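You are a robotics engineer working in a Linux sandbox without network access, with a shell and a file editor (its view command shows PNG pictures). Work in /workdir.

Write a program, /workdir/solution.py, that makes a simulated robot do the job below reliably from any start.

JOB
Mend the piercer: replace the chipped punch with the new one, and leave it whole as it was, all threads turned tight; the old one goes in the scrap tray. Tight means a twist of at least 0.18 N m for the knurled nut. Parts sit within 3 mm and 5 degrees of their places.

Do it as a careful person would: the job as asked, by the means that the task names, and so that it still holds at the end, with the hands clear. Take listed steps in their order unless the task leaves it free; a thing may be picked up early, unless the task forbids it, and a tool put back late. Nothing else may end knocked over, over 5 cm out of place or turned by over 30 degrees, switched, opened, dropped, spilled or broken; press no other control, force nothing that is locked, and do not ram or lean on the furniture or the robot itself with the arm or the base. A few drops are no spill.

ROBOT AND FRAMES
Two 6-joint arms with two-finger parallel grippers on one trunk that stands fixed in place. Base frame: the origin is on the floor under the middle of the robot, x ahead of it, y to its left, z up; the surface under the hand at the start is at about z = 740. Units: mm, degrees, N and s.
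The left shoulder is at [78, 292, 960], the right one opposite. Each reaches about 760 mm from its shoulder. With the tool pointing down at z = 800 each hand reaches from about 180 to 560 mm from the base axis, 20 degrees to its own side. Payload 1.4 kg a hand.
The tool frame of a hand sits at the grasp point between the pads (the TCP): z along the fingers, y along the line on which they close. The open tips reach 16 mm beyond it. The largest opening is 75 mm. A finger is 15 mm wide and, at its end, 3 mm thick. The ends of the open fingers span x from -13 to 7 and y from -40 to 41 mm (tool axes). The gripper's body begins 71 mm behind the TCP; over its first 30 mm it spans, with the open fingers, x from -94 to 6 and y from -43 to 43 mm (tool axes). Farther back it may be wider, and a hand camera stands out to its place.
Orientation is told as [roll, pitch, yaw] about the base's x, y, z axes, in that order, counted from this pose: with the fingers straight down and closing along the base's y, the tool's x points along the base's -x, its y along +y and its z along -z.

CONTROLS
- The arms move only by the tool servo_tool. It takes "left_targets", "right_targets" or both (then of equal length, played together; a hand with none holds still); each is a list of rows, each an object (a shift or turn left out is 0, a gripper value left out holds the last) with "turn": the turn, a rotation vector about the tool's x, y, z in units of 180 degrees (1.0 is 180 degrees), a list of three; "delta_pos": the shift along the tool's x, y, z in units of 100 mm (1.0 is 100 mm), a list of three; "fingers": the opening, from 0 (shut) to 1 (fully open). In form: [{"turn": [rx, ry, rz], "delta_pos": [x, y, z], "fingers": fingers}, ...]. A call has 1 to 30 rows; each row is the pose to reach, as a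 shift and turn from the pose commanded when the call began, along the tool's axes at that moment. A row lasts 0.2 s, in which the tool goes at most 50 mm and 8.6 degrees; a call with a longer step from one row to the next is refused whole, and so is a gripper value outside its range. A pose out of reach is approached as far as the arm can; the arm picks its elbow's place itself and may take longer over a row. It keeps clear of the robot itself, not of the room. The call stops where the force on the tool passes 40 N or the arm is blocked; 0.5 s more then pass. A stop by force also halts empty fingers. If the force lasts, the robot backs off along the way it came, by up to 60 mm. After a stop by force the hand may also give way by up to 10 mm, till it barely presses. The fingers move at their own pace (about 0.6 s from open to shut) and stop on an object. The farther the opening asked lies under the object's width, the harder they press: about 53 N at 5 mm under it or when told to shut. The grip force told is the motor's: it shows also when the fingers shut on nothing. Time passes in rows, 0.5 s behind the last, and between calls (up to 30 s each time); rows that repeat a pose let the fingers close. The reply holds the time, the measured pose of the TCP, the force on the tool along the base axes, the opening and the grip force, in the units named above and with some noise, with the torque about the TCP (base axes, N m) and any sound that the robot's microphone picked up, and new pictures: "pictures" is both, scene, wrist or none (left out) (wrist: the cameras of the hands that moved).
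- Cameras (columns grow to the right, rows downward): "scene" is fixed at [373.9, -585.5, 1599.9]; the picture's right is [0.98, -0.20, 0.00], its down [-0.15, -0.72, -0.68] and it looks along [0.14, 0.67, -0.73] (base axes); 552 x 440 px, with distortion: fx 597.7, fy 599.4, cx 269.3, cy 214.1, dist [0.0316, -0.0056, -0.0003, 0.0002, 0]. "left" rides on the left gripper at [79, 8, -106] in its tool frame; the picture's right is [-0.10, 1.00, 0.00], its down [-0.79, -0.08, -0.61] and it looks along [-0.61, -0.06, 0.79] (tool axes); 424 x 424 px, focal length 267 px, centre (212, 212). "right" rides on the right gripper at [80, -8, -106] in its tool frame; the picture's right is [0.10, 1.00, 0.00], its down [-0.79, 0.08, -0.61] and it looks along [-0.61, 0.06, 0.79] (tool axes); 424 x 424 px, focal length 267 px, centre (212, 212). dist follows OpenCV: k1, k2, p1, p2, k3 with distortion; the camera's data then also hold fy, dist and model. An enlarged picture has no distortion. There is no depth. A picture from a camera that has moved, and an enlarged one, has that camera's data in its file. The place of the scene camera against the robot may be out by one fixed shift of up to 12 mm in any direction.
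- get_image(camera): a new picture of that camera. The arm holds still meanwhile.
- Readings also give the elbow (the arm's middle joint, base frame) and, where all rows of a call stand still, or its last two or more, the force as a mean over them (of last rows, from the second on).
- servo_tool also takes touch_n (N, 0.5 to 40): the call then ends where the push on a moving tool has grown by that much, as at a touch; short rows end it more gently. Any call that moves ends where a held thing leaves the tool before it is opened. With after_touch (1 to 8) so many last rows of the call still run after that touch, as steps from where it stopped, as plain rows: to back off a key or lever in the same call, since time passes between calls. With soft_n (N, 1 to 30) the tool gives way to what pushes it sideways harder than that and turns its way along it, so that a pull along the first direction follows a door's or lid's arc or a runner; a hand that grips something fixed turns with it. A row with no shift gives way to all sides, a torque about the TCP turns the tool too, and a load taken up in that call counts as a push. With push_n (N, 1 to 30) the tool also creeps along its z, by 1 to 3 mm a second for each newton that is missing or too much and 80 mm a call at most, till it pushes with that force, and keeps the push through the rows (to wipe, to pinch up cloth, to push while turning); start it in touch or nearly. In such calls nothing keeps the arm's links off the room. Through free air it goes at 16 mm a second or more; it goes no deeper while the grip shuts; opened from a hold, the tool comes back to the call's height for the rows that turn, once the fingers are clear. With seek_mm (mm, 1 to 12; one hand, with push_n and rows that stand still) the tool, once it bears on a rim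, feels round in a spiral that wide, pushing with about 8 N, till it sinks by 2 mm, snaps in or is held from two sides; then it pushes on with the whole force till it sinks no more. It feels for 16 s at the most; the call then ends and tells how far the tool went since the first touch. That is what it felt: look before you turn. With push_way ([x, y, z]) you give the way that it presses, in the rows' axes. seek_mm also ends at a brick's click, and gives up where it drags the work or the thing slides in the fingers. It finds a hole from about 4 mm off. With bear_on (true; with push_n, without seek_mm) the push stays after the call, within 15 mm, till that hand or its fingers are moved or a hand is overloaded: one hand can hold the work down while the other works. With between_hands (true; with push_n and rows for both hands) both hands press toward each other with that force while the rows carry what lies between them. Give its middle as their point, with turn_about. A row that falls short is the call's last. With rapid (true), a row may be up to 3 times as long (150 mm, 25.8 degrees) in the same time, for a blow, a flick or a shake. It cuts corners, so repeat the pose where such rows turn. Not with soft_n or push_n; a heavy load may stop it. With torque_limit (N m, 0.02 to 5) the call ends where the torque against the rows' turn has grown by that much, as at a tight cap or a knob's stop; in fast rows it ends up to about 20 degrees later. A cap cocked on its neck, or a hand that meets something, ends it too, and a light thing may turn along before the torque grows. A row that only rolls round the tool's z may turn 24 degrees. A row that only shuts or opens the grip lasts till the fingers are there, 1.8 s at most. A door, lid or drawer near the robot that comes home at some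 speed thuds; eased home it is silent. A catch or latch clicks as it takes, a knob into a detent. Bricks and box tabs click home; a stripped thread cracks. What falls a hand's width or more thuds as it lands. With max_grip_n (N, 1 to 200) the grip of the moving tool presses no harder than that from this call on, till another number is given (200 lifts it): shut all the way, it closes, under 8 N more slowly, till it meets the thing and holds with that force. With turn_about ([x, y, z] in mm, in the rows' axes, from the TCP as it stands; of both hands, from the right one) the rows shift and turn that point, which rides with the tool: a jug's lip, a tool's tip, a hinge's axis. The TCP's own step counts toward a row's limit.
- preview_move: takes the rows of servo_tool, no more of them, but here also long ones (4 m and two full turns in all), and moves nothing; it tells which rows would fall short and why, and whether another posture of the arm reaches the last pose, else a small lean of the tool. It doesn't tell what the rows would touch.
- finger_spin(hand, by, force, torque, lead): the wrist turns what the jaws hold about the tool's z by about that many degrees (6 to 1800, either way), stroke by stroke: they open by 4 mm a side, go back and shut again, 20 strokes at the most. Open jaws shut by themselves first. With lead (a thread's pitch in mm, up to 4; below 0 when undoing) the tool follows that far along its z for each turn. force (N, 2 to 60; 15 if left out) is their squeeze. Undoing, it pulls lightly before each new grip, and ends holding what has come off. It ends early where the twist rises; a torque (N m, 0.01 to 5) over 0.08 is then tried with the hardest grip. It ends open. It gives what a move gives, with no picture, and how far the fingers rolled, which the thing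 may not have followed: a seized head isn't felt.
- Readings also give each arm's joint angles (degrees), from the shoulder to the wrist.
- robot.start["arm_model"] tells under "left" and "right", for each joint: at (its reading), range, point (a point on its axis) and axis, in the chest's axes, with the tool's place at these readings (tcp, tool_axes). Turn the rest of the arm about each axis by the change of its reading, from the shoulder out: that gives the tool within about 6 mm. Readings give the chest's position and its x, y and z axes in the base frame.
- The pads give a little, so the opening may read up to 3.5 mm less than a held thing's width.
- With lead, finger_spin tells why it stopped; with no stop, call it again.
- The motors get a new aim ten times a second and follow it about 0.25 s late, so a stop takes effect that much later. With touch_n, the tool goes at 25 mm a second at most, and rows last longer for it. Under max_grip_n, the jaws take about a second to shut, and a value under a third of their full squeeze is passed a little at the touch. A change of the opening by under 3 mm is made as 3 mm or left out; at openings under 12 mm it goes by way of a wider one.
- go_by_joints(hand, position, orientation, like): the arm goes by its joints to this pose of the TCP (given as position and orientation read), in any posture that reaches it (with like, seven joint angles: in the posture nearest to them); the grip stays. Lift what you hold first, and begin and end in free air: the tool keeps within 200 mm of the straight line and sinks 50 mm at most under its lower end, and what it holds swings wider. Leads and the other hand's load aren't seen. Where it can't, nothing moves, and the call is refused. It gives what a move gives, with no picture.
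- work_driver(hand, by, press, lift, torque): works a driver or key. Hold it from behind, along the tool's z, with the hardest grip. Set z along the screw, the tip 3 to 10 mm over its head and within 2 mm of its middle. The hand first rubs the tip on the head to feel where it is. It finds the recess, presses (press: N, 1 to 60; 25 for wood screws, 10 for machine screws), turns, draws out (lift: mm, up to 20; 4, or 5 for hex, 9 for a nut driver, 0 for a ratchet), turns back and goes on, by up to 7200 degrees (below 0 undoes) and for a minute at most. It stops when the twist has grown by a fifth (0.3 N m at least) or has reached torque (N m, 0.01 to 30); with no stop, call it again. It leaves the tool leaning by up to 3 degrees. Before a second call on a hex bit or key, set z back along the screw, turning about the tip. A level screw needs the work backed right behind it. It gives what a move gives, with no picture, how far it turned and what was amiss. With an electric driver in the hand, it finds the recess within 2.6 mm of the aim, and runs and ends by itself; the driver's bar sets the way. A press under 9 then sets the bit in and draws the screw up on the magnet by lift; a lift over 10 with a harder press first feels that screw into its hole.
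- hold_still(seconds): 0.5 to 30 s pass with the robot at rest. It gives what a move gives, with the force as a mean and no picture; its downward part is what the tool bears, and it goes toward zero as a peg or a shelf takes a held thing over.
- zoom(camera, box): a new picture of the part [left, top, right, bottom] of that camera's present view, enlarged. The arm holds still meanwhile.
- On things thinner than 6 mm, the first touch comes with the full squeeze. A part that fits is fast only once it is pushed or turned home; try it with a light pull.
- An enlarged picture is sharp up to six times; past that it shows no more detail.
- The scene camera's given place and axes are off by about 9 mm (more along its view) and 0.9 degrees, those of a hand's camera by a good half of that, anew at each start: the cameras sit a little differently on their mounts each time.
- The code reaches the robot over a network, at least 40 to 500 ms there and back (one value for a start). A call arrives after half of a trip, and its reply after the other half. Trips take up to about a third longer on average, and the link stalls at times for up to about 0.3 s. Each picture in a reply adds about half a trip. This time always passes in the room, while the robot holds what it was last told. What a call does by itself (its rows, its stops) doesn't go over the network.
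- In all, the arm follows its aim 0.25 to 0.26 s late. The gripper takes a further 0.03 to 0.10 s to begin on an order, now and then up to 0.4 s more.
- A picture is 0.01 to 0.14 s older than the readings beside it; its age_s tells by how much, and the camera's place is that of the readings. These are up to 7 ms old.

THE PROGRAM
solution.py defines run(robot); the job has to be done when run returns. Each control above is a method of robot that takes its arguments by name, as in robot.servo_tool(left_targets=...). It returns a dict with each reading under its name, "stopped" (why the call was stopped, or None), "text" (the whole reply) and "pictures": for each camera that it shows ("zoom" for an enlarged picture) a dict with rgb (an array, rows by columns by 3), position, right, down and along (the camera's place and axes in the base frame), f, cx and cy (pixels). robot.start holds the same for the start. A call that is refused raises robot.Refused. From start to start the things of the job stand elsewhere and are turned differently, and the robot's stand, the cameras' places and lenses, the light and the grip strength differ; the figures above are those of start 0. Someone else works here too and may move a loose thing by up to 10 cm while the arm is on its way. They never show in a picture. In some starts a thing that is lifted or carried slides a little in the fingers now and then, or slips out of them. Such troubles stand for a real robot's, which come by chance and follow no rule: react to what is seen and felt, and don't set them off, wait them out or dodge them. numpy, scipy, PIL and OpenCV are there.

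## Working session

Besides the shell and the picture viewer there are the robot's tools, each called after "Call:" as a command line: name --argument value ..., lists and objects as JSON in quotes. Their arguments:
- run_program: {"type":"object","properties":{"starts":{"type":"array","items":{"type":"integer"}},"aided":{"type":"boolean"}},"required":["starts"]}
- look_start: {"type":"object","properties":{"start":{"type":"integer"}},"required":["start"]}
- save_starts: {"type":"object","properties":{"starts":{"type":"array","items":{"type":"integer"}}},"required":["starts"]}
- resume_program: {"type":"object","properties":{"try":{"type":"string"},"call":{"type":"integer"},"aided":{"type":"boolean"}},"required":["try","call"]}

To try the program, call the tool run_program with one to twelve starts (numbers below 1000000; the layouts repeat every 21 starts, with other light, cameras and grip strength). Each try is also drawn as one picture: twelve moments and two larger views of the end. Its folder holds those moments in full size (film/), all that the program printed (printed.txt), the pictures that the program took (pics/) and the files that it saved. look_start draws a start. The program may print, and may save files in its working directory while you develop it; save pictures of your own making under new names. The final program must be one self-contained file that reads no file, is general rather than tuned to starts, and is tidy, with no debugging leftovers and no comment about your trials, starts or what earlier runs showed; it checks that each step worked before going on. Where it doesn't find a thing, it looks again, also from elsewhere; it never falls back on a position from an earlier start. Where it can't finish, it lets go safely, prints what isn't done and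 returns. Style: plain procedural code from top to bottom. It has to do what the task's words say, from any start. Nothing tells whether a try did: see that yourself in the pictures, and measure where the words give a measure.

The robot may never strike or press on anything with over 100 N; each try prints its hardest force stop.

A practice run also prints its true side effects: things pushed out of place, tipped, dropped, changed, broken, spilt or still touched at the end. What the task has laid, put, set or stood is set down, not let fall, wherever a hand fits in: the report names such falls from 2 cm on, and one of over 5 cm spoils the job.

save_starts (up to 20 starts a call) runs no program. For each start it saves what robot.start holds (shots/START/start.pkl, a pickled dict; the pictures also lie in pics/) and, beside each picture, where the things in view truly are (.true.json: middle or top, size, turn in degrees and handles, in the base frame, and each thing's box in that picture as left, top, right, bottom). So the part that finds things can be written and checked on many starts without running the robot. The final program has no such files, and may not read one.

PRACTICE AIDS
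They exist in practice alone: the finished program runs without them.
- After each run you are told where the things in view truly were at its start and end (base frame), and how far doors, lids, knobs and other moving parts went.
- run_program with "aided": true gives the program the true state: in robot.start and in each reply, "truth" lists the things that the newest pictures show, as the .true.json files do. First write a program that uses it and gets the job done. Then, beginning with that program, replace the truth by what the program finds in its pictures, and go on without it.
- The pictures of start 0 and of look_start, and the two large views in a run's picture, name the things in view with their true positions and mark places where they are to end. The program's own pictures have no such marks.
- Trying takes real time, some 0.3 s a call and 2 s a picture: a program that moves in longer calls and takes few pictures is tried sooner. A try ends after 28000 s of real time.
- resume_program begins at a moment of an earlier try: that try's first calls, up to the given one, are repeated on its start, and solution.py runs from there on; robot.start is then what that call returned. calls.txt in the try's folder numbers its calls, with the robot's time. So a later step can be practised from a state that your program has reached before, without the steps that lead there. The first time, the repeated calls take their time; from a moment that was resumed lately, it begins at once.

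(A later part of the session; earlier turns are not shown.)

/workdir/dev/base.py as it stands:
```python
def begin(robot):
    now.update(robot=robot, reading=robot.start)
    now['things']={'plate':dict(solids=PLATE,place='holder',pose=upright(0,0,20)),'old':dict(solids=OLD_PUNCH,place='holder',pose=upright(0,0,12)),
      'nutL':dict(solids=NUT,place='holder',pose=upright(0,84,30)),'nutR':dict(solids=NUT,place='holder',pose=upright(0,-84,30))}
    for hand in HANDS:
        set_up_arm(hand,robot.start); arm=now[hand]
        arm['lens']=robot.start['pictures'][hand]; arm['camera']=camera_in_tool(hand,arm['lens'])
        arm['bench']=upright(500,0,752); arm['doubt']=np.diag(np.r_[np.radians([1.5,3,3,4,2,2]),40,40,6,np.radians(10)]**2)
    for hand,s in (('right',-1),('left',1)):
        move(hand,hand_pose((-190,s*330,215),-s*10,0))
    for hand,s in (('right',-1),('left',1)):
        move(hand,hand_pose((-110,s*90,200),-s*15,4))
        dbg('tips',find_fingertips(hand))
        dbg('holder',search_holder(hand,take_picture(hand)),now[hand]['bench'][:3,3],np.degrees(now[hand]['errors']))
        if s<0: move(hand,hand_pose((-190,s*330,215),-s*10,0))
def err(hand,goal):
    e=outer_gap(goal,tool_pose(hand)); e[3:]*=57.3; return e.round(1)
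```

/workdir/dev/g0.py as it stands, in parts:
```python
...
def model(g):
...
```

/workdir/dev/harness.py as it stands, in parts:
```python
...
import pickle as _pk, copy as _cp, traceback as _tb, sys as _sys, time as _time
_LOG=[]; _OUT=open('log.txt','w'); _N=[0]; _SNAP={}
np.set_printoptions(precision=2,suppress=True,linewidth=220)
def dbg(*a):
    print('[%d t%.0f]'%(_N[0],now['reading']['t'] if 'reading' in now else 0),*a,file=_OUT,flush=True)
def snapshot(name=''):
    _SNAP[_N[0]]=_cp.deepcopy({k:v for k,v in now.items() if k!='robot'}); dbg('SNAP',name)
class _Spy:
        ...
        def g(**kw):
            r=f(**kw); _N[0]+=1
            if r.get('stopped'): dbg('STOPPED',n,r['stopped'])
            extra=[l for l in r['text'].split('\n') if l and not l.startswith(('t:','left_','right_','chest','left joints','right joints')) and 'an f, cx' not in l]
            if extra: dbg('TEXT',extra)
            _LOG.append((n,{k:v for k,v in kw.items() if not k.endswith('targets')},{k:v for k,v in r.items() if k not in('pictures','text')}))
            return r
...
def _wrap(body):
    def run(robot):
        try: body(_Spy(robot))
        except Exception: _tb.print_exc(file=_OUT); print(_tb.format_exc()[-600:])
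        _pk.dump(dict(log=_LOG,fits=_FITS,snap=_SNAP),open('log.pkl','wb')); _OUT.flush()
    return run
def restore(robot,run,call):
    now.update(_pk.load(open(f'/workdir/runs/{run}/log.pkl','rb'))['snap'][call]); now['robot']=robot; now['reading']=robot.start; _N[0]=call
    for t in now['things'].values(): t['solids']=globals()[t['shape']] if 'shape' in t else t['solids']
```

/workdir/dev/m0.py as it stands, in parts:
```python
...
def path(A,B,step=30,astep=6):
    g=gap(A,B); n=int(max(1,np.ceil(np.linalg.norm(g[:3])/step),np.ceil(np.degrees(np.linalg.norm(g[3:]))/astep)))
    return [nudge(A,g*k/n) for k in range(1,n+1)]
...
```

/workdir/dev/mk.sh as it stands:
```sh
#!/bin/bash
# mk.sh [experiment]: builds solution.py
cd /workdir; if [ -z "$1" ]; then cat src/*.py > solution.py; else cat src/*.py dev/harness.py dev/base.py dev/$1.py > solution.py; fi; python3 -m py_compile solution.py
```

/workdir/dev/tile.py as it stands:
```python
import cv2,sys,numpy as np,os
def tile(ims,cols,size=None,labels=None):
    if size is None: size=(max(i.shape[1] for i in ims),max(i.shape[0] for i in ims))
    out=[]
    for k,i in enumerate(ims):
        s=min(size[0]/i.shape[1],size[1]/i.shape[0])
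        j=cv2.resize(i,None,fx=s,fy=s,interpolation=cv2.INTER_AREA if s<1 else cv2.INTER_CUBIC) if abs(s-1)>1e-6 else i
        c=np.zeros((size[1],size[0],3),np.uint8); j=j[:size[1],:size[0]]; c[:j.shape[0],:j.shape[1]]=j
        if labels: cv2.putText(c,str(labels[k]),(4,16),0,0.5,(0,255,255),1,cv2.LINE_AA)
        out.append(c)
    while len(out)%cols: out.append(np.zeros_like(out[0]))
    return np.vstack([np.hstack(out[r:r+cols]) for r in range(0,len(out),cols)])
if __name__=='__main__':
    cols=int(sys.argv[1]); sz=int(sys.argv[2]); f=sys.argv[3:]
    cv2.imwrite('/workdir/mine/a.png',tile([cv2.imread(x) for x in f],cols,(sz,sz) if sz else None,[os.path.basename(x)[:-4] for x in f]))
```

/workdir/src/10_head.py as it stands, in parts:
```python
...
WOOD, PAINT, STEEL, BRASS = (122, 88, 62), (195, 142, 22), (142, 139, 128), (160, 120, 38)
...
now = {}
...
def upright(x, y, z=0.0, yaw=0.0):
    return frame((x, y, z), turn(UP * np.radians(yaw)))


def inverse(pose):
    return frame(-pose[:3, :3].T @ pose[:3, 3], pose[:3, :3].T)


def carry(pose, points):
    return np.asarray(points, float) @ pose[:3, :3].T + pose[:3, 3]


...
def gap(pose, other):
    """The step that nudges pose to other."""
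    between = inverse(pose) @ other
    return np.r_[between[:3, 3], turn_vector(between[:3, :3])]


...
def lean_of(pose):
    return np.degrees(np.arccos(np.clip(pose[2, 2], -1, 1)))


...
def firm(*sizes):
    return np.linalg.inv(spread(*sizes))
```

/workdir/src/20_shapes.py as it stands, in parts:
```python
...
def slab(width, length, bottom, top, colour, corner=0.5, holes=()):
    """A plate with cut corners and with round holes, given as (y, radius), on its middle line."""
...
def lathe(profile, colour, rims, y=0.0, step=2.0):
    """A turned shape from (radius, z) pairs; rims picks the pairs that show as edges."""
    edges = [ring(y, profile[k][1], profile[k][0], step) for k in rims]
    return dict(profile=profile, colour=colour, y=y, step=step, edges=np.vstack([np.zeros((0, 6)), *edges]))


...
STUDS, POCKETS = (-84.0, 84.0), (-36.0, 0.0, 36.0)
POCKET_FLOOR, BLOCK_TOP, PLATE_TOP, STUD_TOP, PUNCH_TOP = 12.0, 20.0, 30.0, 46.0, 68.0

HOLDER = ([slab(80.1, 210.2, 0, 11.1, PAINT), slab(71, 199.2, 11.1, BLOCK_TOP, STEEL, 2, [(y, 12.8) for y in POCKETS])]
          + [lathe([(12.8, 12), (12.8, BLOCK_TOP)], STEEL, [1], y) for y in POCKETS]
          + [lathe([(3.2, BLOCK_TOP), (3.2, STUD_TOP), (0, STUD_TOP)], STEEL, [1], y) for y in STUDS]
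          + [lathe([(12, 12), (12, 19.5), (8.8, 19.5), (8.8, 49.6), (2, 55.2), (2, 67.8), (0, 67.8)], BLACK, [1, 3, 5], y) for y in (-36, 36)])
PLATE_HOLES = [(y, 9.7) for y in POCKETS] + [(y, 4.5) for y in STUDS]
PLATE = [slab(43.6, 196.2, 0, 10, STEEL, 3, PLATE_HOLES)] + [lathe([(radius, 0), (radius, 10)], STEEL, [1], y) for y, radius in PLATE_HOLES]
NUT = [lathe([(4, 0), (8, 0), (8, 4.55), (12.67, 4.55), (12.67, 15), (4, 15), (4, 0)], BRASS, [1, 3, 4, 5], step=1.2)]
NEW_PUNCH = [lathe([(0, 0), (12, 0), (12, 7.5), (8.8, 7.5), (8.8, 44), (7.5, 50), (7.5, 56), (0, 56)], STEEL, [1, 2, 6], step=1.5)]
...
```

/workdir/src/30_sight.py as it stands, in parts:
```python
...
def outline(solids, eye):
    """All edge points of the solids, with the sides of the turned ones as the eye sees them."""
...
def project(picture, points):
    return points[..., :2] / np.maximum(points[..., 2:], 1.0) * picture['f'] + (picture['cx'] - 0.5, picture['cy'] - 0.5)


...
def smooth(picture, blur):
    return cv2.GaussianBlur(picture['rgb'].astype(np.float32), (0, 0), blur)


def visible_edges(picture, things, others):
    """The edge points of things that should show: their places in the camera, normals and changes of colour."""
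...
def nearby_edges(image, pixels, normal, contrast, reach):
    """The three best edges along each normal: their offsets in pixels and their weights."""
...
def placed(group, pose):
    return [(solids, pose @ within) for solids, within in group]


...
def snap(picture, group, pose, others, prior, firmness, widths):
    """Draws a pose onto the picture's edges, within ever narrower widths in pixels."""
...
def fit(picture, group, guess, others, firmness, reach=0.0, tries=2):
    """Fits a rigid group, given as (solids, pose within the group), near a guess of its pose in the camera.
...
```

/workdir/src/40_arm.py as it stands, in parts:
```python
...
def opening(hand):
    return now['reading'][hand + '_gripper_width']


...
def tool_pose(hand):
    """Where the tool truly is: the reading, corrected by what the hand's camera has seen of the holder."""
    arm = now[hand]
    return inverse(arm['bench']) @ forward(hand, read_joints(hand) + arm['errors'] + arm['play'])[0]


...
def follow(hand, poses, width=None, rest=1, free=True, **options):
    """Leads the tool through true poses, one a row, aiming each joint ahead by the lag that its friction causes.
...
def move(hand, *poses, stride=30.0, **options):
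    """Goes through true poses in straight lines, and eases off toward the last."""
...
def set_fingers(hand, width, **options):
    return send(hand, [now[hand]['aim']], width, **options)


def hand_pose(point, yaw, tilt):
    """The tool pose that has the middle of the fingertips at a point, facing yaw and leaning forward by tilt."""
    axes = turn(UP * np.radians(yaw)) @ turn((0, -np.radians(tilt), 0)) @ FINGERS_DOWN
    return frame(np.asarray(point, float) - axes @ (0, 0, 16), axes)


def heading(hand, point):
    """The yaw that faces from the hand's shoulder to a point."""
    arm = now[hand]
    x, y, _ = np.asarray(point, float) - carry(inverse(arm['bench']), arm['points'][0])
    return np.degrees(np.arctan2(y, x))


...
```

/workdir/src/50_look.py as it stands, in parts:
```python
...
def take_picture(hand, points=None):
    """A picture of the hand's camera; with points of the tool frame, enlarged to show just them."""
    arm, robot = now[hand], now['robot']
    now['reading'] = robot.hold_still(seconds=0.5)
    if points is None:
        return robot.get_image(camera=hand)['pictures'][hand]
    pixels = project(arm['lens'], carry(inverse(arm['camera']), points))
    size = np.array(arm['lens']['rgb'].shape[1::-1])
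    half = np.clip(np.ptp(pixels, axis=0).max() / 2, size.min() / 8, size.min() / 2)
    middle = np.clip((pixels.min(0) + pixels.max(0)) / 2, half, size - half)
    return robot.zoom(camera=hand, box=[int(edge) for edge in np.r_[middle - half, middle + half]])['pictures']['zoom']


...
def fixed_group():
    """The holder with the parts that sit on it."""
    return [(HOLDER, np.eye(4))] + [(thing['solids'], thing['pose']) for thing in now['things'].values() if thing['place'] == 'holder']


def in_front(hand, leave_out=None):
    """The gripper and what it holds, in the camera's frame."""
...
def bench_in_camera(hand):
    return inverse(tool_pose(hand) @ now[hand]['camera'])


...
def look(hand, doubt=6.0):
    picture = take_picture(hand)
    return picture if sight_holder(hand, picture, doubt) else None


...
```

```bash
cd /workdir && cat > dev/lib.py <<'EOF'
import sys,glob,json,pickle,os
sys.path.insert(0,'/workdir/dev')
exec(''.join(open(f).read() for f in sorted(glob.glob('/workdir/src/*.py'))))
from tile import tile
np.set_printoptions(precision=2,suppress=True,linewidth=220)
def loadpic(p):
    d=json.load(open(p[:-4]+'.json')); d['rgb']=cv2.imread(p)[:,:,::-1].copy(); return d
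def loadlog(run): return pickle.load(open(f'/workdir/runs/{run}/log.pkl','rb'))
def draw(picture,things,others=(),scale=2,size=12):
    im=cv2.resize(picture['rgb'][:,:,::-1],None,fx=scale,fy=scale,interpolation=cv2.INTER_CUBIC)
    pts,_,_=visible_edges(picture,things,list(others))
    for p in (project(picture,pts)+0.5)*scale-0.5: cv2.circle(im,(int(p[0]*16),int(p[1]*16)),size,(0,255,0),-1,cv2.LINE_AA,4)
    return im
def show(ims,cols,size=None,labels=None,name='a'):
    cv2.imwrite(f'/workdir/mine/{name}.png',tile(ims,cols,(size,size) if size else None,labels))
def all_points(things):
    return np.vstack([carry(pose,outline(s,inverse(pose)[:3,3])[:,:3]) for s,pose in things])
def bundle(items,G,free,iters=5,prior=2.0,widths=(2.5,1.5,1.0)):
    """items: dicts picture, model(G)->group, pose, others(G), firmness"""
    G=dict(G); G0=dict(G)
    for it in range(iters):
        A=np.eye(len(free))/prior**2; b=np.array([G0[k]-G[k] for k in free])/prior**2; scs=[]; cache={}
        def M(model,k):
            if (id(model),k) not in cache: cache[id(model),k]=model(G if k is None else {**G,k:G[k]+0.002})
            return cache[id(model),k]
        for item in items:
            pic=item['picture']; group=M(item['model'],None); F=item.get('firmness',firm(30,30,30,6,6,6)); oth=item.get('others',[])
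            f=snap(pic,group,item['pose'],oth,item['pose'],F,widths); T=item['pose']=f['pose']; scs.append(f['score'])
            pts,nrm,con=visible_edges(pic,placed(group,T),oth); P=all_points(placed(group,T))
            idx=np.array([np.argmin(((P-p)**2).sum(1)) for p in pts])
            px=project(pic,pts); off,st=nearby_edges(smooth(pic,0.7),px,nrm,con,2.5*widths[0]+1)
            wd=widths[0] if it<iters-2 else widths[-1]
            m=st*np.exp(-0.5*(off/wd)**2); w=m/(m.sum(1,keepdims=True)+0.15); r=(w*off).sum(1)/(w.sum(1)+1e-9); w=w.sum(1)
            bs=np.c_[nrm,-(nrm*pts[:,:2]).sum(1)/pts[:,2]]*(pic['f']/pts[:,2:])@T[:3,:3]
            Jp=np.c_[bs,np.cross(carry(inverse(T),pts),bs)]; Jg=[]
            for k in free:
                Pk=all_points(placed(M(item['model'],k),T))
                Jg.append(((project(pic,Pk[idx])-px)*nrm).sum(1)/0.002 if len(Pk)==len(P) else 0*r)
            Jg=np.array(Jg).T; s=np.sqrt(w)[:,None]; Jp=Jp*s;Jg=Jg*s;r=r*s[:,0]
            Q=np.eye(len(r))-Jp@np.linalg.solve(Jp.T@Jp+F,Jp.T)
            A+=Jg.T@Q@Jg; b+=Jg.T@Q@r
        d=np.linalg.solve(A,b)
        for k,x in zip(free,d): G[k]+=np.clip(x,-1,1)
        print(it,'%.3f'%np.mean(scs),{k:round(float(G[k]),2) for k in free})
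    print('sd',dict(zip(free,np.sqrt(np.diag(np.linalg.inv(A))).round(2))))
    return G
EOF
cat > /tmp/t.py <<'EOF'
exec(open('/workdir/dev/lib.py').read())
L=loadlog('013_start0'); f=L['fits'][-1]
pic=loadpic('/workdir/runs/013_start0/pics/255_zoom.png'); p2=loadpic('/workdir/runs/013_start0/pics/251_zoom.png')
S=L['snap'][209]; B=f['found']['pose']
grp=[g for g in f['group'] if not (g[0][0]['colour']==BRASS and g[1][1,3]>0)]
show([draw(f['picture'],placed(grp,B),f['others']),draw(pic,placed(grp,B),f['others']),draw(p2,placed(grp,B),f['others'])],2)
EOF
python3 /tmp/t.py
```

```text
(no output)
```

View /workdir/mine/a.png

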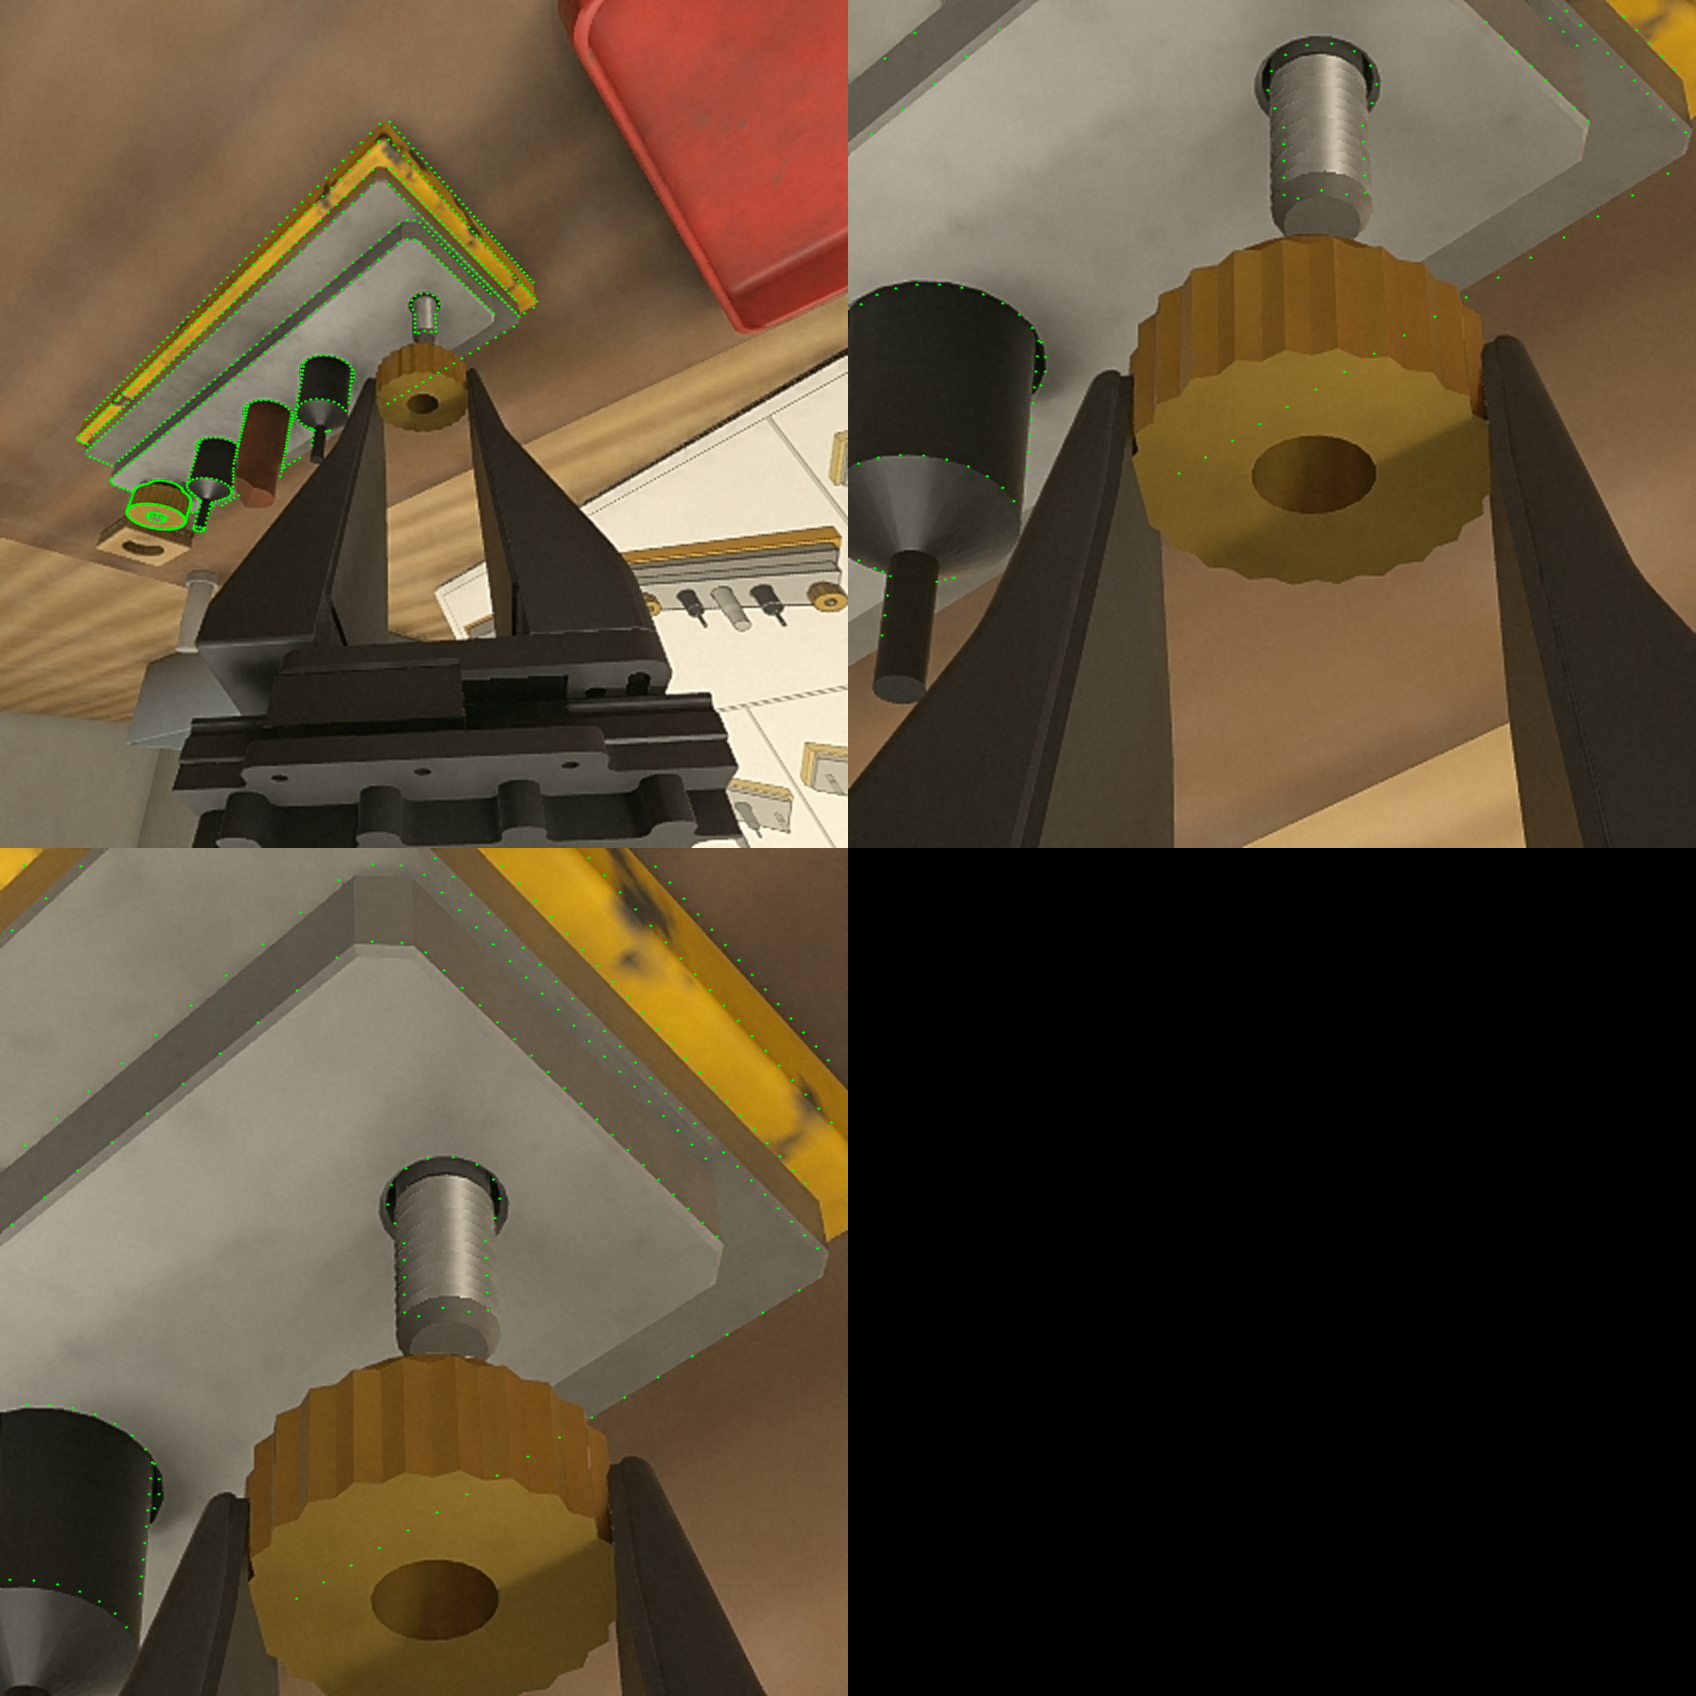

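```bash
cd /workdir && cat > /tmp/t.py <<'EOF'
exec(open('/workdir/dev/lib.py').read())
L=loadlog('013_start0'); f=L['fits'][-1]
P=lambda n:loadpic('/workdir/runs/013_start0/pics/%d_zoom.png'%n)
S=L['snap'][209]; B=f['found']['pose']; cam=S['left']['camera']
def nut(G): return [([lathe([(G['b'], 0), (8, 0), (8, G['z']), (G['r'], G['z']), (G['r'], 15), (G['b'], 15), (G['b'], 0)], BRASS, [3, 4, 5], step=1.2)],np.eye(4))]
G=dict(b=4.2,z=4.55,r=12.67)
g=hand_pose((0,0,5.5+2.9),0,15); N=inverse(cam)@inverse(g)
items=[]
for n in (235,238,244,247,255):
    pic=P(n); ff=fit(pic,nut(G),N,f['others'],firm(5,5,5,5,5,.01),5); print(ff['score'],gap(N,ff['pose']))
    items.append(dict(picture=pic,model=nut,pose=ff['pose'],others=f['others'],firmness=firm(5,5,5,5,5,.01)))
G=bundle(items,G,['b','z'])
ims=[draw(i['picture'],placed(nut(G),i['pose']),f['others']) for i in items[-1:]]
NP=items[-1]['pose']
def hold(H):
    holes=[(y, 9.7) for y in POCKETS] + [(y, H['h']) for y in STUDS]
    plate=[slab(43.6, 196.2, 0, 10, STEEL, 3, holes)] + [lathe([(radius, 0), (radius, 10)], STEEL, [1], y,1.0) for y, radius in holes]
    holder=HOLDER[:5]+HOLDER[7:]+[lathe([(H['r'],20),(H['r'],H['z1']),(H['r2'],H['z2']),(0,H['z2'])],STEEL,[1,2],y,1.0) for y in STUDS]
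    return [(holder,np.eye(4)),(plate,upright(0,0,20))]
H=dict(h=4.9,r=3.95,z1=46,z2=48.4,r2=2.8)
oth=f['others']+placed(nut(G),NP)
items=[dict(picture=P(n),model=hold,pose=B,others=oth,firmness=firm(1,1,1,.3,.3,.3)) for n in (251,255)]
H=bundle(items,H,list(H),widths=(4,2.5,1.5))
ims+=[draw(i['picture'],placed(hold(H),i['pose']),oth) for i in items]
show(ims,3,600)
EOF
python3 /tmp/t.py
```

```text
0.418324827231408 [-2.09 -0.24 -0.05 -0.01 -0.   -0.  ]
0.4235495422891457 [-1.82 -0.24 -0.24 -0.01 -0.   -0.  ]
0.440090082096886 [-2.11 -0.22 -0.03 -0.01 -0.    0.  ]
0.43121339380203044 [-2.03 -0.21 -0.15 -0.   -0.   -0.  ]
0.42607530237721253 [-2.01 -0.23 -0.13 -0.01 -0.    0.  ]
0 0.428 {'b': 4.29, 'z': 4.68}
1 0.464 {'b': 4.3, 'z': 4.7}
2 0.467 {'b': 4.3, 'z': 4.72}
3 0.468 {'b': 4.3, 'z': 4.76}
4 0.469 {'b': 4.3, 'z': 4.78}
sd {'b': np.float64(0.02), 'z': np.float64(0.06)}
0 0.622 {'h': 4.87, 'r': 3.85, 'z1': 45.15, 'z2': 47.4, 'r2': 2.37}
1 0.633 {'h': 4.87, 'r': 3.91, 'z1': 44.41, 'z2': 46.4, 'r2': 2.3}
2 0.642 {'h': 4.9, 'r': 3.97, 'z1': 44.19, 'z2': 45.99, 'r2': 2.38}
3 0.645 {'h': 4.87, 'r': 3.97, 'z1': 44.18, 'z2': 45.87, 'r2': 2.41}
4 0.648 {'h': 4.9, 'r': 3.98, 'z1': 44.23, 'z2': 45.88, 'r2': 2.46}
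sd {'h': np.float64(2.0), 'r': np.float64(0.02), 'z1': np.float64(0.08), 'z2': np.float64(0.12), 'r2': np.float64(0.06)}
```

View /workdir/mine/a.png

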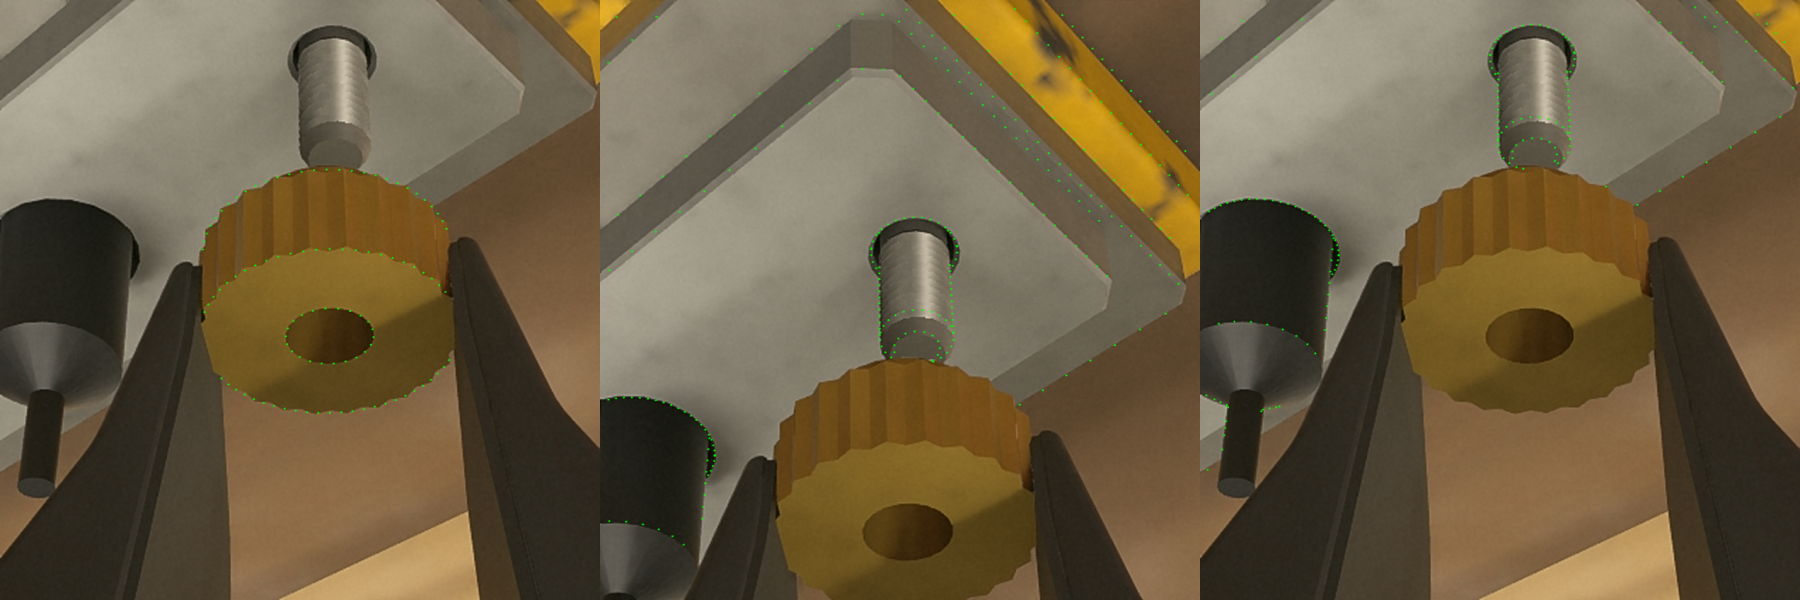

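```bash
cd /workdir && python3 - <<'EOF'
import re
s=open('src/20_shapes.py').read()
s=s.replace("lathe([(3.2, BLOCK_TOP), (3.2, STUD_TOP), (0, STUD_TOP)], STEEL, [1], y)","lathe([(3.95, BLOCK_TOP), (3.95, 45), (2.5, STUD_TOP), (0, STUD_TOP)], STEEL, [0], y)")
s=s.replace("30.0, 46.0, 68.0","30.0, 47.0, 68.0").replace("[(y, 4.5) for y in STUDS]","[(y, 4.9) for y in STUDS]")
s=s.replace("[(4, 0), (8, 0), (8, 4.55), (12.67, 4.55), (12.67, 15), (4, 15), (4, 0)]","[(4.3, 0), (8, 0), (8, 4.8), (12.67, 4.8), (12.67, 15), (4.3, 15), (4.3, 0)]")
open('src/20_shapes.py','w').write(s)
s=open('src/50_look.py').read()
s=s.replace("size.min() / 8,","size.min() / 4,")
open('src/50_look.py','w').write(s)
EOF
cat > dev/e9.py <<'EOF'
def sight_grip(hand):
    arm=now[hand]; name=arm['held']; thing=now['things'][name]
    picture=take_picture(hand,carry(thing['grip'],np.r_[np.eye(3),-np.eye(3)]*20))
    f=fit(picture,[(thing['solids'],np.eye(4))],inverse(arm['camera'])@thing['grip'],in_front(hand,name)+placed(fixed_group(),bench_in_camera(hand)),firm(5,5,5,5,5,.01),5)
    thing['grip']=arm['camera']@f['pose']
def body(robot):
    restore(robot,'013_start0',209)
    hand='left'; nut=now['things']['nutL']; hd=heading(hand,(0,84,0)); tilt=15
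    nut['solids']=NUT; now['things']['nutR']['solids']=NUT; now['things']['plate']['solids']=PLATE
    nut['place']='hand'; now[hand]['held']='nutL'; nut['grip']=inverse(hand_pose((0,0,8.4),0,15))
    move(hand,hand_pose((-30,100,90),hd,tilt))
    sight_grip(hand); dbg('grip',nut['grip'][:3,3])
    A=70
    def where(): 
        p=tool_pose(hand)@nut['grip']; return np.r_[p[:3,3]-(0,84,0),lean_of(p)].round(1)
    def goal(z,yaw): return upright(0,84,z,yaw)@inverse(nut['grip'])
    move(hand,goal(70,hd+A),goal(52,hd+A),stride=10); look(hand); dbg(where())
    sight_grip(hand); dbg('grip',nut['grip'][:3,3],where())
    for k in range(4):
        if np.hypot(*where()[:2])<1: break
        move(hand,goal(62,hd+A-3),goal(52,hd+A),stride=3); dbg(where()); look(hand); dbg(where())
    follow(hand,[goal(z,hd+A) for z in np.arange(51,33,-1.5)],free=False); r=now['reading']; dbg('down',where(),r['left_force'])
    take_picture(hand,carry(nut['grip'],np.r_[np.eye(3),-np.eye(3)]*20)); look(hand); dbg(where())
    snapshot('on')
    follow(hand,[goal(35,y) for y in np.linspace(hd+A,hd-A,20)[1:]],free=False); r=now['reading']; dbg('turned',where(),r['left_force'],r['left_wrist_torque'])
    nut['pose']=upright(0,84,37.3); nut['place']='holder'; now[hand]['held']=None
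    for k in range(18):
        set_fingers(hand,40)
        z=nut['pose'][2,3]+5.5
        follow(hand,[hand_pose((0,84,z),y,tilt) for y in np.linspace(hd-A,hd+A,19)[1:]])
        pic=look(hand)
        B=bench_in_camera(hand)
        f=fit(pic,[(NUT,np.eye(4))],B@upright(0,84,nut['pose'][2,3]),in_front(hand)+placed([x for x in fixed_group() if x[1] is not nut['pose']],B),firm(.2,.2,5,.5,.5,.01))
        nut['pose']=inverse(B)@f['pose']; dbg('NUT',nut['pose'][:3,3],err(hand,hand_pose((0,84,z),hd+A,tilt)))
        snapshot()
        if nut['pose'][2,3]<31 or (k==4 and nut['pose'][2,3]>37): break
        set_fingers(hand,0,max_grip_n=40)
        follow(hand,[hand_pose((0,84,z-1),y,tilt) for y in np.linspace(hd+A,hd-A,20)[1:]],free=False,torque_limit=0.2); r=now['reading']
        dbg('turned',err(hand,hand_pose((0,84,z),hd-A,tilt)),opening(hand),r['left_force'],r['left_wrist_torque'])
run=_wrap(body)
EOF
dev/mk.sh e9
```

```text
(no output)
```

Call:
resume_program --try "013_start0" --call 209

```text
start 0: the program ran to its end; ended at 780 s after 127 calls; force stops 0; side effects: none; picture: runs/014_start0/film.png
truly, at the start (base frame, mm): thin punch middle [501.0, 106.0, 792.0], turned -90.0 degrees; thin punch middle [501.0, 34.0, 792.0], turned -90.0 degrees; new punch middle [608.0, -174.0, 780.0], turned -130.0 degrees; retainer plate middle [501.0, 70.0, 777.0], turned -90.0 degrees; knurled nut middle [501.0, 154.0, 790.0], turned -90.0 degrees; knurled nut middle [501.0, -14.0, 790.0], turned -90.0 degrees; chipped punch middle [501.0, 70.0, 792.0], turned -90.0 degrees; scrap tray top [531.0, 275.0, 756.0], turned 90.0 degrees; repair board middle [481.0, 70.0, 746.0], turned -90.0 degrees; punch holder middle [501.0, 70.0,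 775.0], turned -90.0 degrees; scrap tray middle [531.0, 275.0, 764.0], turned -90.0 degrees; punch stand middle [541.0, -130.0, 758.0], turned -90.0 degrees
truly, at the end (base frame, mm): thin punch middle [501.0, 106.0, 792.0], turned -90.0 degrees; thin punch middle [501.0, 34.0, 792.0], turned -90.0 degrees; new punch middle [608.0, -174.0, 780.0], turned -130.0 degrees; retainer plate middle [501.0, 70.0, 777.0], turned -90.0 degrees; knurled nut middle [501.0, 154.0, 790.0], turned 56.0 degrees; knurled nut middle [501.0, -14.0, 790.0], turned -90.0 degrees; chipped punch middle [501.0, 70.0, 792.0], turned -90.0 degrees; scrap tray top [531.0, 275.0, 756.0], turned 90.0 degrees; punch holder middle [501.0, 70.0, 775.0], turned -90.0 degrees; repair board middle [481.0, 70.0, 746.0], turned -90.0 degrees; scrap tray middle [531.0, 275.0, 764.0], turned -90.0 degrees; punch stand middle [541.0, -130.0, 758.0], turned -90.0 degrees; repair leaflet middle [813.0, 148.0, 873.0], turned -74.0 degrees; folded work shirt middle [490.0, 596.0, 769.0], turned -89.0 degrees
```

```bash
cd /workdir; grep -v "TEXT \['taken\|fit#.*HOLDER" runs/014_start0/log.txt
```

```text
[212 t462]   fit#0 NUT sc 0.58 n 105 [-2.9  0.   0.3  0.3  0.8 -0. ]
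[212 t462] grip [ 4.88  0.   23.08]
[215 t468] [ 2.4 -0.3 52.5  0.3]
[217 t470]   fit#2 NUT sc 0.67 n 103 [ 0.9 -0.3 -0.5 -0.6 -0.7  0. ]
[217 t470] grip [ 4.16 -0.27 23.86] [ 3.1  0.2 51.8  1.2]
[218 t474] [ 0.7 -1.5 52.6  0.3]
[220 t475] [ 0.7 -1.8 52.7  0.3]
[221 t479] [-1.8  1.8 50.6  0.5]
[223 t480] [-2.5 -0.1 50.6  0.5]
[224 t484] [ 0.1  1.5 50.3  0.1]
[226 t486] [ 0.2  1.5 50.3  0.1]
[227 t489] [ 1.2 -3.2 49.5  0.2]
[229 t491] [ 1.7 -1.1 49.   0.3]
[230 t495] down [ 0.  -2.2 45.5  0.1] [0.1, -0.9, 7.6]
[234 t499] [ 0.  -2.4 46.2  0.1]
[234 t499] SNAP on
[235 t505] turned [ 2.5 -0.5 37.9  0.6] [-2.5, -0.2, 1.9] [0.07, 0.0, 0.04]
[239 t512]   fit#9 NUT sc 0.74 n 141 [-0.   0.   0.1 -0.  -0.   0. ]
[239 t512] NUT [-0.05 84.05 37.4 ] [ 0.8 -1.7 -1.2 -0.1  0.1 -0.3]
[239 t512] SNAP 
[241 t522] turned [ 2.1  1.  -2.4  0.  -0.4  0.2] 25.0 [-2.0, -0.3, -0.4] [0.03, -0.08, 0.04]
[245 t529]   fit#11 NUT sc 0.75 n 141 [-0.1  0.1 -0.1 -0.  -0.1  0. ]
[245 t529] NUT [-0.07 84.06 37.27] [-1.4 -1.7  0.   0.  -0.  -0.4]
[245 t529] SNAP 
[247 t538] turned [ 1.9  1.7 -0.2  0.4 -0.5  0.3] 24.8 [-2.6, 1.3, 0.2] [0.0, 0.07, -0.03]
[251 t545]   fit#13 NUT sc 0.75 n 140 [-0.1  0.1 -0.3 -0.  -0.1 -0. ]
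[251 t545] NUT [-0.08 84.06 37.  ] [ 0.1 -1.2  0.7  0.1 -0.1 -0.2]
[251 t545] SNAP 
[253 t554] turned [ 2.   0.9 -0.1 -0.2 -0.7  0.6] 24.5 [-2.8, 0.4, 0.2] [-0.03, -0.12, 0.07]
[257 t562]   fit#15 NUT sc 0.73 n 140 [-0.1  0.1 -0.5 -0.  -0.1  0. ]
[257 t562] NUT [-0.11 84.06 36.55] [ 0.7 -1.8 -0.4  0.2 -0.1 -0.3]
[257 t562] SNAP 
[259 t570] turned [ 2.5  0.9 -1.1 -0.  -0.3  0.2] 25.0 [-2.6, 0.8, 1.2] [0.04, -0.23, 0.02]
[263 t578]   fit#17 NUT sc 0.71 n 140 [-0.1  0.  -0.5  0.  -0.1  0. ]
[263 t578] NUT [-0.11 84.05 36.07] [ 0.6 -2.  -0.1 -0.1 -0.2 -0. ]
[263 t578] SNAP 
[265 t586] turned [ 2.8  0.8 -0.8  0.2 -0.3  0.2] 24.8 [-1.4, 0.4, 0.0] [0.06, -0.28, 0.07]
[269 t594]   fit#19 NUT sc 0.68 n 140 [-0.1  0.  -0.5  0.  -0.1 -0. ]
[269 t594] NUT [-0.1  84.03 35.56] [-0.1 -1.4 -0.3  0.1 -0.  -0.1]
[269 t594] SNAP 
[271 t602] turned [ 2.4  0.7 -0.5 -0.2 -0.8  0.5] 24.5 [-1.3, 0.0, 1.4] [0.03, 0.0, 0.02]
[275 t610]   fit#21 NUT sc 0.68 n 140 [-0.1  0.  -0.5  0.  -0.1  0. ]
[275 t610] NUT [-0.1  84.05 35.07] [ 0.5 -1.8 -0.8  0.1 -0.   0.1]
[275 t610] SNAP 
[277 t619] turned [ 2.5  1.  -1.   0.1 -0.4 -0. ] 25.0 [-0.9, -1.1, 0.2] [-0.02, -0.15, 0.07]
[281 t627]   fit#23 NUT sc 0.69 n 140 [-0.1  0.  -0.5  0.  -0.2  0. ]
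[281 t627] NUT [-0.11 84.03 34.57] [-0.2 -1.3 -0.3  0.1 -0.2 -0.3]
[281 t627] SNAP 
[283 t636] turned [ 2.5  0.9 -1.3 -0.  -0.4  0.2] 24.8 [-3.2, 0.9, -0.2] [-0.01, -0.06, 0.01]
[287 t644]   fit#25 NUT sc 0.73 n 140 [-0.1  0.  -0.4  0.1 -0.1 -0. ]
[287 t644] NUT [-0.1  84.03 34.16] [-0.  -2.  -0.6 -0.3 -0.  -0.3]
[287 t644] SNAP 
[289 t654] turned [ 2.1  0.4 -1.1 -0.3 -0.4  0.3] 24.5 [-3.6, 1.6, 0.3] [-0.02, 0.04, 0.08]
[293 t662]   fit#27 NUT sc 0.63 n 140 [-0.1  0.  -0.5  0.  -0.2  0. ]
[293 t662] NUT [-0.11 84.03 33.63] [ 0.9 -1.5 -0.1  0.  -0.2 -0.1]
[293 t662] SNAP 
[295 t672] turned [ 2.3  0.1 -1.  -0.1 -0.7  0.4] 25.0 [-2.7, 0.2, 0.5] [-0.04, -0.09, 0.07]
[299 t679]   fit#29 NUT sc 0.67 n 140 [-0.1  0.  -0.5  0.1 -0.2 -0. ]
[299 t679] NUT [-0.1  84.02 33.17] [ 0.  -0.6 -0.3  0.  -0.  -0.1]
[299 t679] SNAP 
[301 t688] turned [ 2.5  0.2 -1.3 -0.2 -0.7  0.4] 24.5 [-2.0, 1.2, 0.7] [0.01, 0.03, 0.03]
[305 t696]   fit#31 NUT sc 0.69 n 140 [-0.1  0.  -0.4  0.1 -0.1  0. ]
[305 t696] NUT [-0.11 84.01 32.78] [ 0.2 -1.4 -0.6  0.1  0.  -0.2]
[305 t696] SNAP 
[307 t703] turned [ 3.   1.  -1.3 -0.  -0.5  0.1] 24.8 [-1.7, 0.4, 0.1] [-0.05, -0.26, 0.04]
[311 t711]   fit#33 NUT sc 0.70 n 140 [-0.1  0.  -0.4  0.  -0.1  0. ]
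[311 t711] NUT [-0.1  84.02 32.36] [-0.3 -1.9  1.  -0.4 -0.2 -0.3]
[311 t711] SNAP 
[313 t721] turned [ 2.4  0.1 -0.7 -0.3 -0.7  0.3] 25.0 [-1.4, 0.5, -0.6] [0.07, 0.02, 0.03]
[317 t729]   fit#35 NUT sc 0.69 n 141 [-0.1  0.  -0.5  0.  -0.1  0. ]
[317 t729] NUT [-0.12 84.04 31.89] [-0.3 -1.2 -1.   0.2 -0.1 -0.2]
[317 t729] SNAP 
[319 t738] turned [ 2.5  0.2 -1.5  0.1 -0.6  0.2] 24.5 [-1.0, -0.6, 0.2] [0.0, -0.17, -0.01]
[323 t746]   fit#37 NUT sc 0.70 n 140 [-0.1  0.  -0.4  0.1 -0.2  0. ]
[323 t746] NUT [-0.12 84.04 31.45] [ 0.3 -1.6  0.8 -0.1 -0.2 -0.2]
[323 t746] SNAP 
[325 t749] STOPPED servo_tool stopped in row 20 (left hand): the torque grew by the amount asked; the commanded pose is now the measured one
[325 t749] TEXT ['stopped in row 20 (left hand): the torque grew by the amount asked; the commanded pose is now the measured one']
[325 t756] turned [ 2.9  0.9  0.2 -0.  -0.4  1.7] 24.8 [-0.7, 0.1, -0.3] [0.04, -0.24, 0.05]
[329 t763]   fit#39 NUT sc 0.72 n 140 [-0.1  0.  -0.4  0.  -0.2  0. ]
[329 t763] NUT [-0.12 84.04 31.02] [-1.5 -0.9 -0.3 -0.   0.1 -0.5]
[329 t763] SNAP 
[331 t766] STOPPED servo_tool stopped in row 3 (left hand): the torque grew by the amount asked; the commanded pose is now the measured one
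[331 t766] TEXT ['stopped in row 3 (left hand): the torque grew by the amount asked; the commanded pose is now the measured one']
[331 t767] turned [ -3.   -5.4   0.1  -0.3  -0.  127.5] 24.5 [-1.1, 0.1, -0.3] [0.0, -0.01, -0.07]
[336 t779]   fit#41 NUT sc 0.70 n 139 [-0.1  0.  -0.4  0.  -0.1 -0. ]
[336 t779] NUT [-0.13 84.03 30.63] [ 1.2 -0.1  0.1 -0.  -0.1  0.9]
[336 t779] SNAP 
```

```bash
cd /workdir && sed -i "s/print('\[%d t%.0f\]'%(_N\[0\],now\['reading'\]\['t'\] if 'reading' in now else 0)/print('[%d t%.0f w%.0f]'%(_N[0],now['reading']['t'] if 'reading' in now else 0,_time.time()-_T0)/; s/^_LOG=\[\];/_T0=_time.time(); _LOG=[];/" dev/harness.py && grep -n "_T0" dev/harness.py && cat > dev/e10.py <<'EOF'
def body(robot):
    restore(robot,'014_start0',336)
    hand='left'; nut=now['things']['nutL']; hd=heading(hand,(0,84,0)); tilt=15; A=70
    z=35.5
    for k in range(4):
        set_fingers(hand,0,max_grip_n=40 if k<3 else 200)
        y=hd+A
        while y>hd-A:
            step=60 if k==0 and y>hd-30 else 7
            follow(hand,[hand_pose((0,84,z),w,tilt) for w in np.linspace(y,y-step,1+int(np.ceil(step/7)))[1:]],free=False,rest=2); r=now['reading']; y-=step
            dbg('turned %.0f'%(y-hd),err(hand,hand_pose((0,84,z),y,tilt)),opening(hand),r['left_finger_force'],r['left_force'],r['left_wrist_torque'])
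        set_fingers(hand,40)
        follow(hand,[hand_pose((0,84,z),w,tilt) for w in np.linspace(y,hd+A,21)[1:]])
        pic=look(hand)
        B=bench_in_camera(hand)
        f=fit(pic,[(NUT,np.eye(4))],B@upright(0,84,nut['pose'][2,3]),in_front(hand)+placed([x for x in fixed_group() if x[1] is not nut['pose']],B),firm(.2,.2,5,.5,.5,.01))
        nut['pose']=inverse(B)@f['pose']; dbg('NUT',nut['pose'][:3,3],err(hand,hand_pose((0,84,z),hd+A,tilt)))
        snapshot()
run=_wrap(body)
EOF
dev/mk.sh e10
```

```text
4:_T0=_time.time(); _LOG=[]; _OUT=open('log.txt','w'); _N=[0]; _SNAP={}
7:    print('[%d t%.0f w%.0f]'%(_N[0],now['reading']['t'] if 'reading' in now else 0,_time.time()-_T0),*a,file=_OUT,flush=True)
```

Call:
resume_program --try "014_start0" --call 336

```text
start 0: the program ran to its end; ended at 934 s after 88 calls; force stops 0; side effects: pp thin0 is still touched; picture: runs/015_start0/film.png
truly, at the start (base frame, mm): thin punch middle [501.0, 106.0, 792.0], turned -90.0 degrees; thin punch middle [501.0, 34.0, 792.0], turned -90.0 degrees; new punch middle [608.0, -174.0, 780.0], turned -130.0 degrees; retainer plate middle [501.0, 70.0, 777.0], turned -90.0 degrees; knurled nut middle [501.0, 154.0, 790.0], turned -90.0 degrees; knurled nut middle [501.0, -14.0, 790.0], turned -90.0 degrees; chipped punch middle [501.0, 70.0, 792.0], turned -90.0 degrees; scrap tray top [531.0, 275.0, 756.0], turned 90.0 degrees; repair board middle [481.0, 70.0, 746.0], turned -90.0 degrees; punch holder middle [501.0, 70.0, 775.0], turned -90.0 degrees; scrap tray middle [531.0, 275.0, 764.0], turned -90.0 degrees; punch stand middle [541.0, -130.0, 758.0], turned -90.0 degrees
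truly, at the end (base frame, mm): thin punch middle [504.0, 108.0, 792.0], turned -90.0 degrees; thin punch middle [502.0, 35.0, 792.0], turned -90.0 degrees; new punch middle [608.0, -174.0, 780.0], turned -130.0 degrees; retainer plate middle [503.0, 71.0, 777.0], turned -90.0 degrees; knurled nut middle [580.0, 130.0, 759.0], turned 83.0 degrees; knurled nut middle [502.0, -13.0, 790.0], turned -90.0 degrees; chipped punch middle [503.0, 71.0, 792.0], turned -90.0 degrees; punch holder middle [503.0, 71.0, 775.0], turned -90.0 degrees; repair board middle [482.0, 70.0, 746.0], turned -90.0 degrees; scrap tray middle [532.0, 275.0, 764.0], turned -90.0 degrees; punch stand middle [542.0, -130.0, 758.0], turned -90.0 degrees; repair leaflet middle [813.0, 148.0, 873.0], turned -74.0 degrees
```

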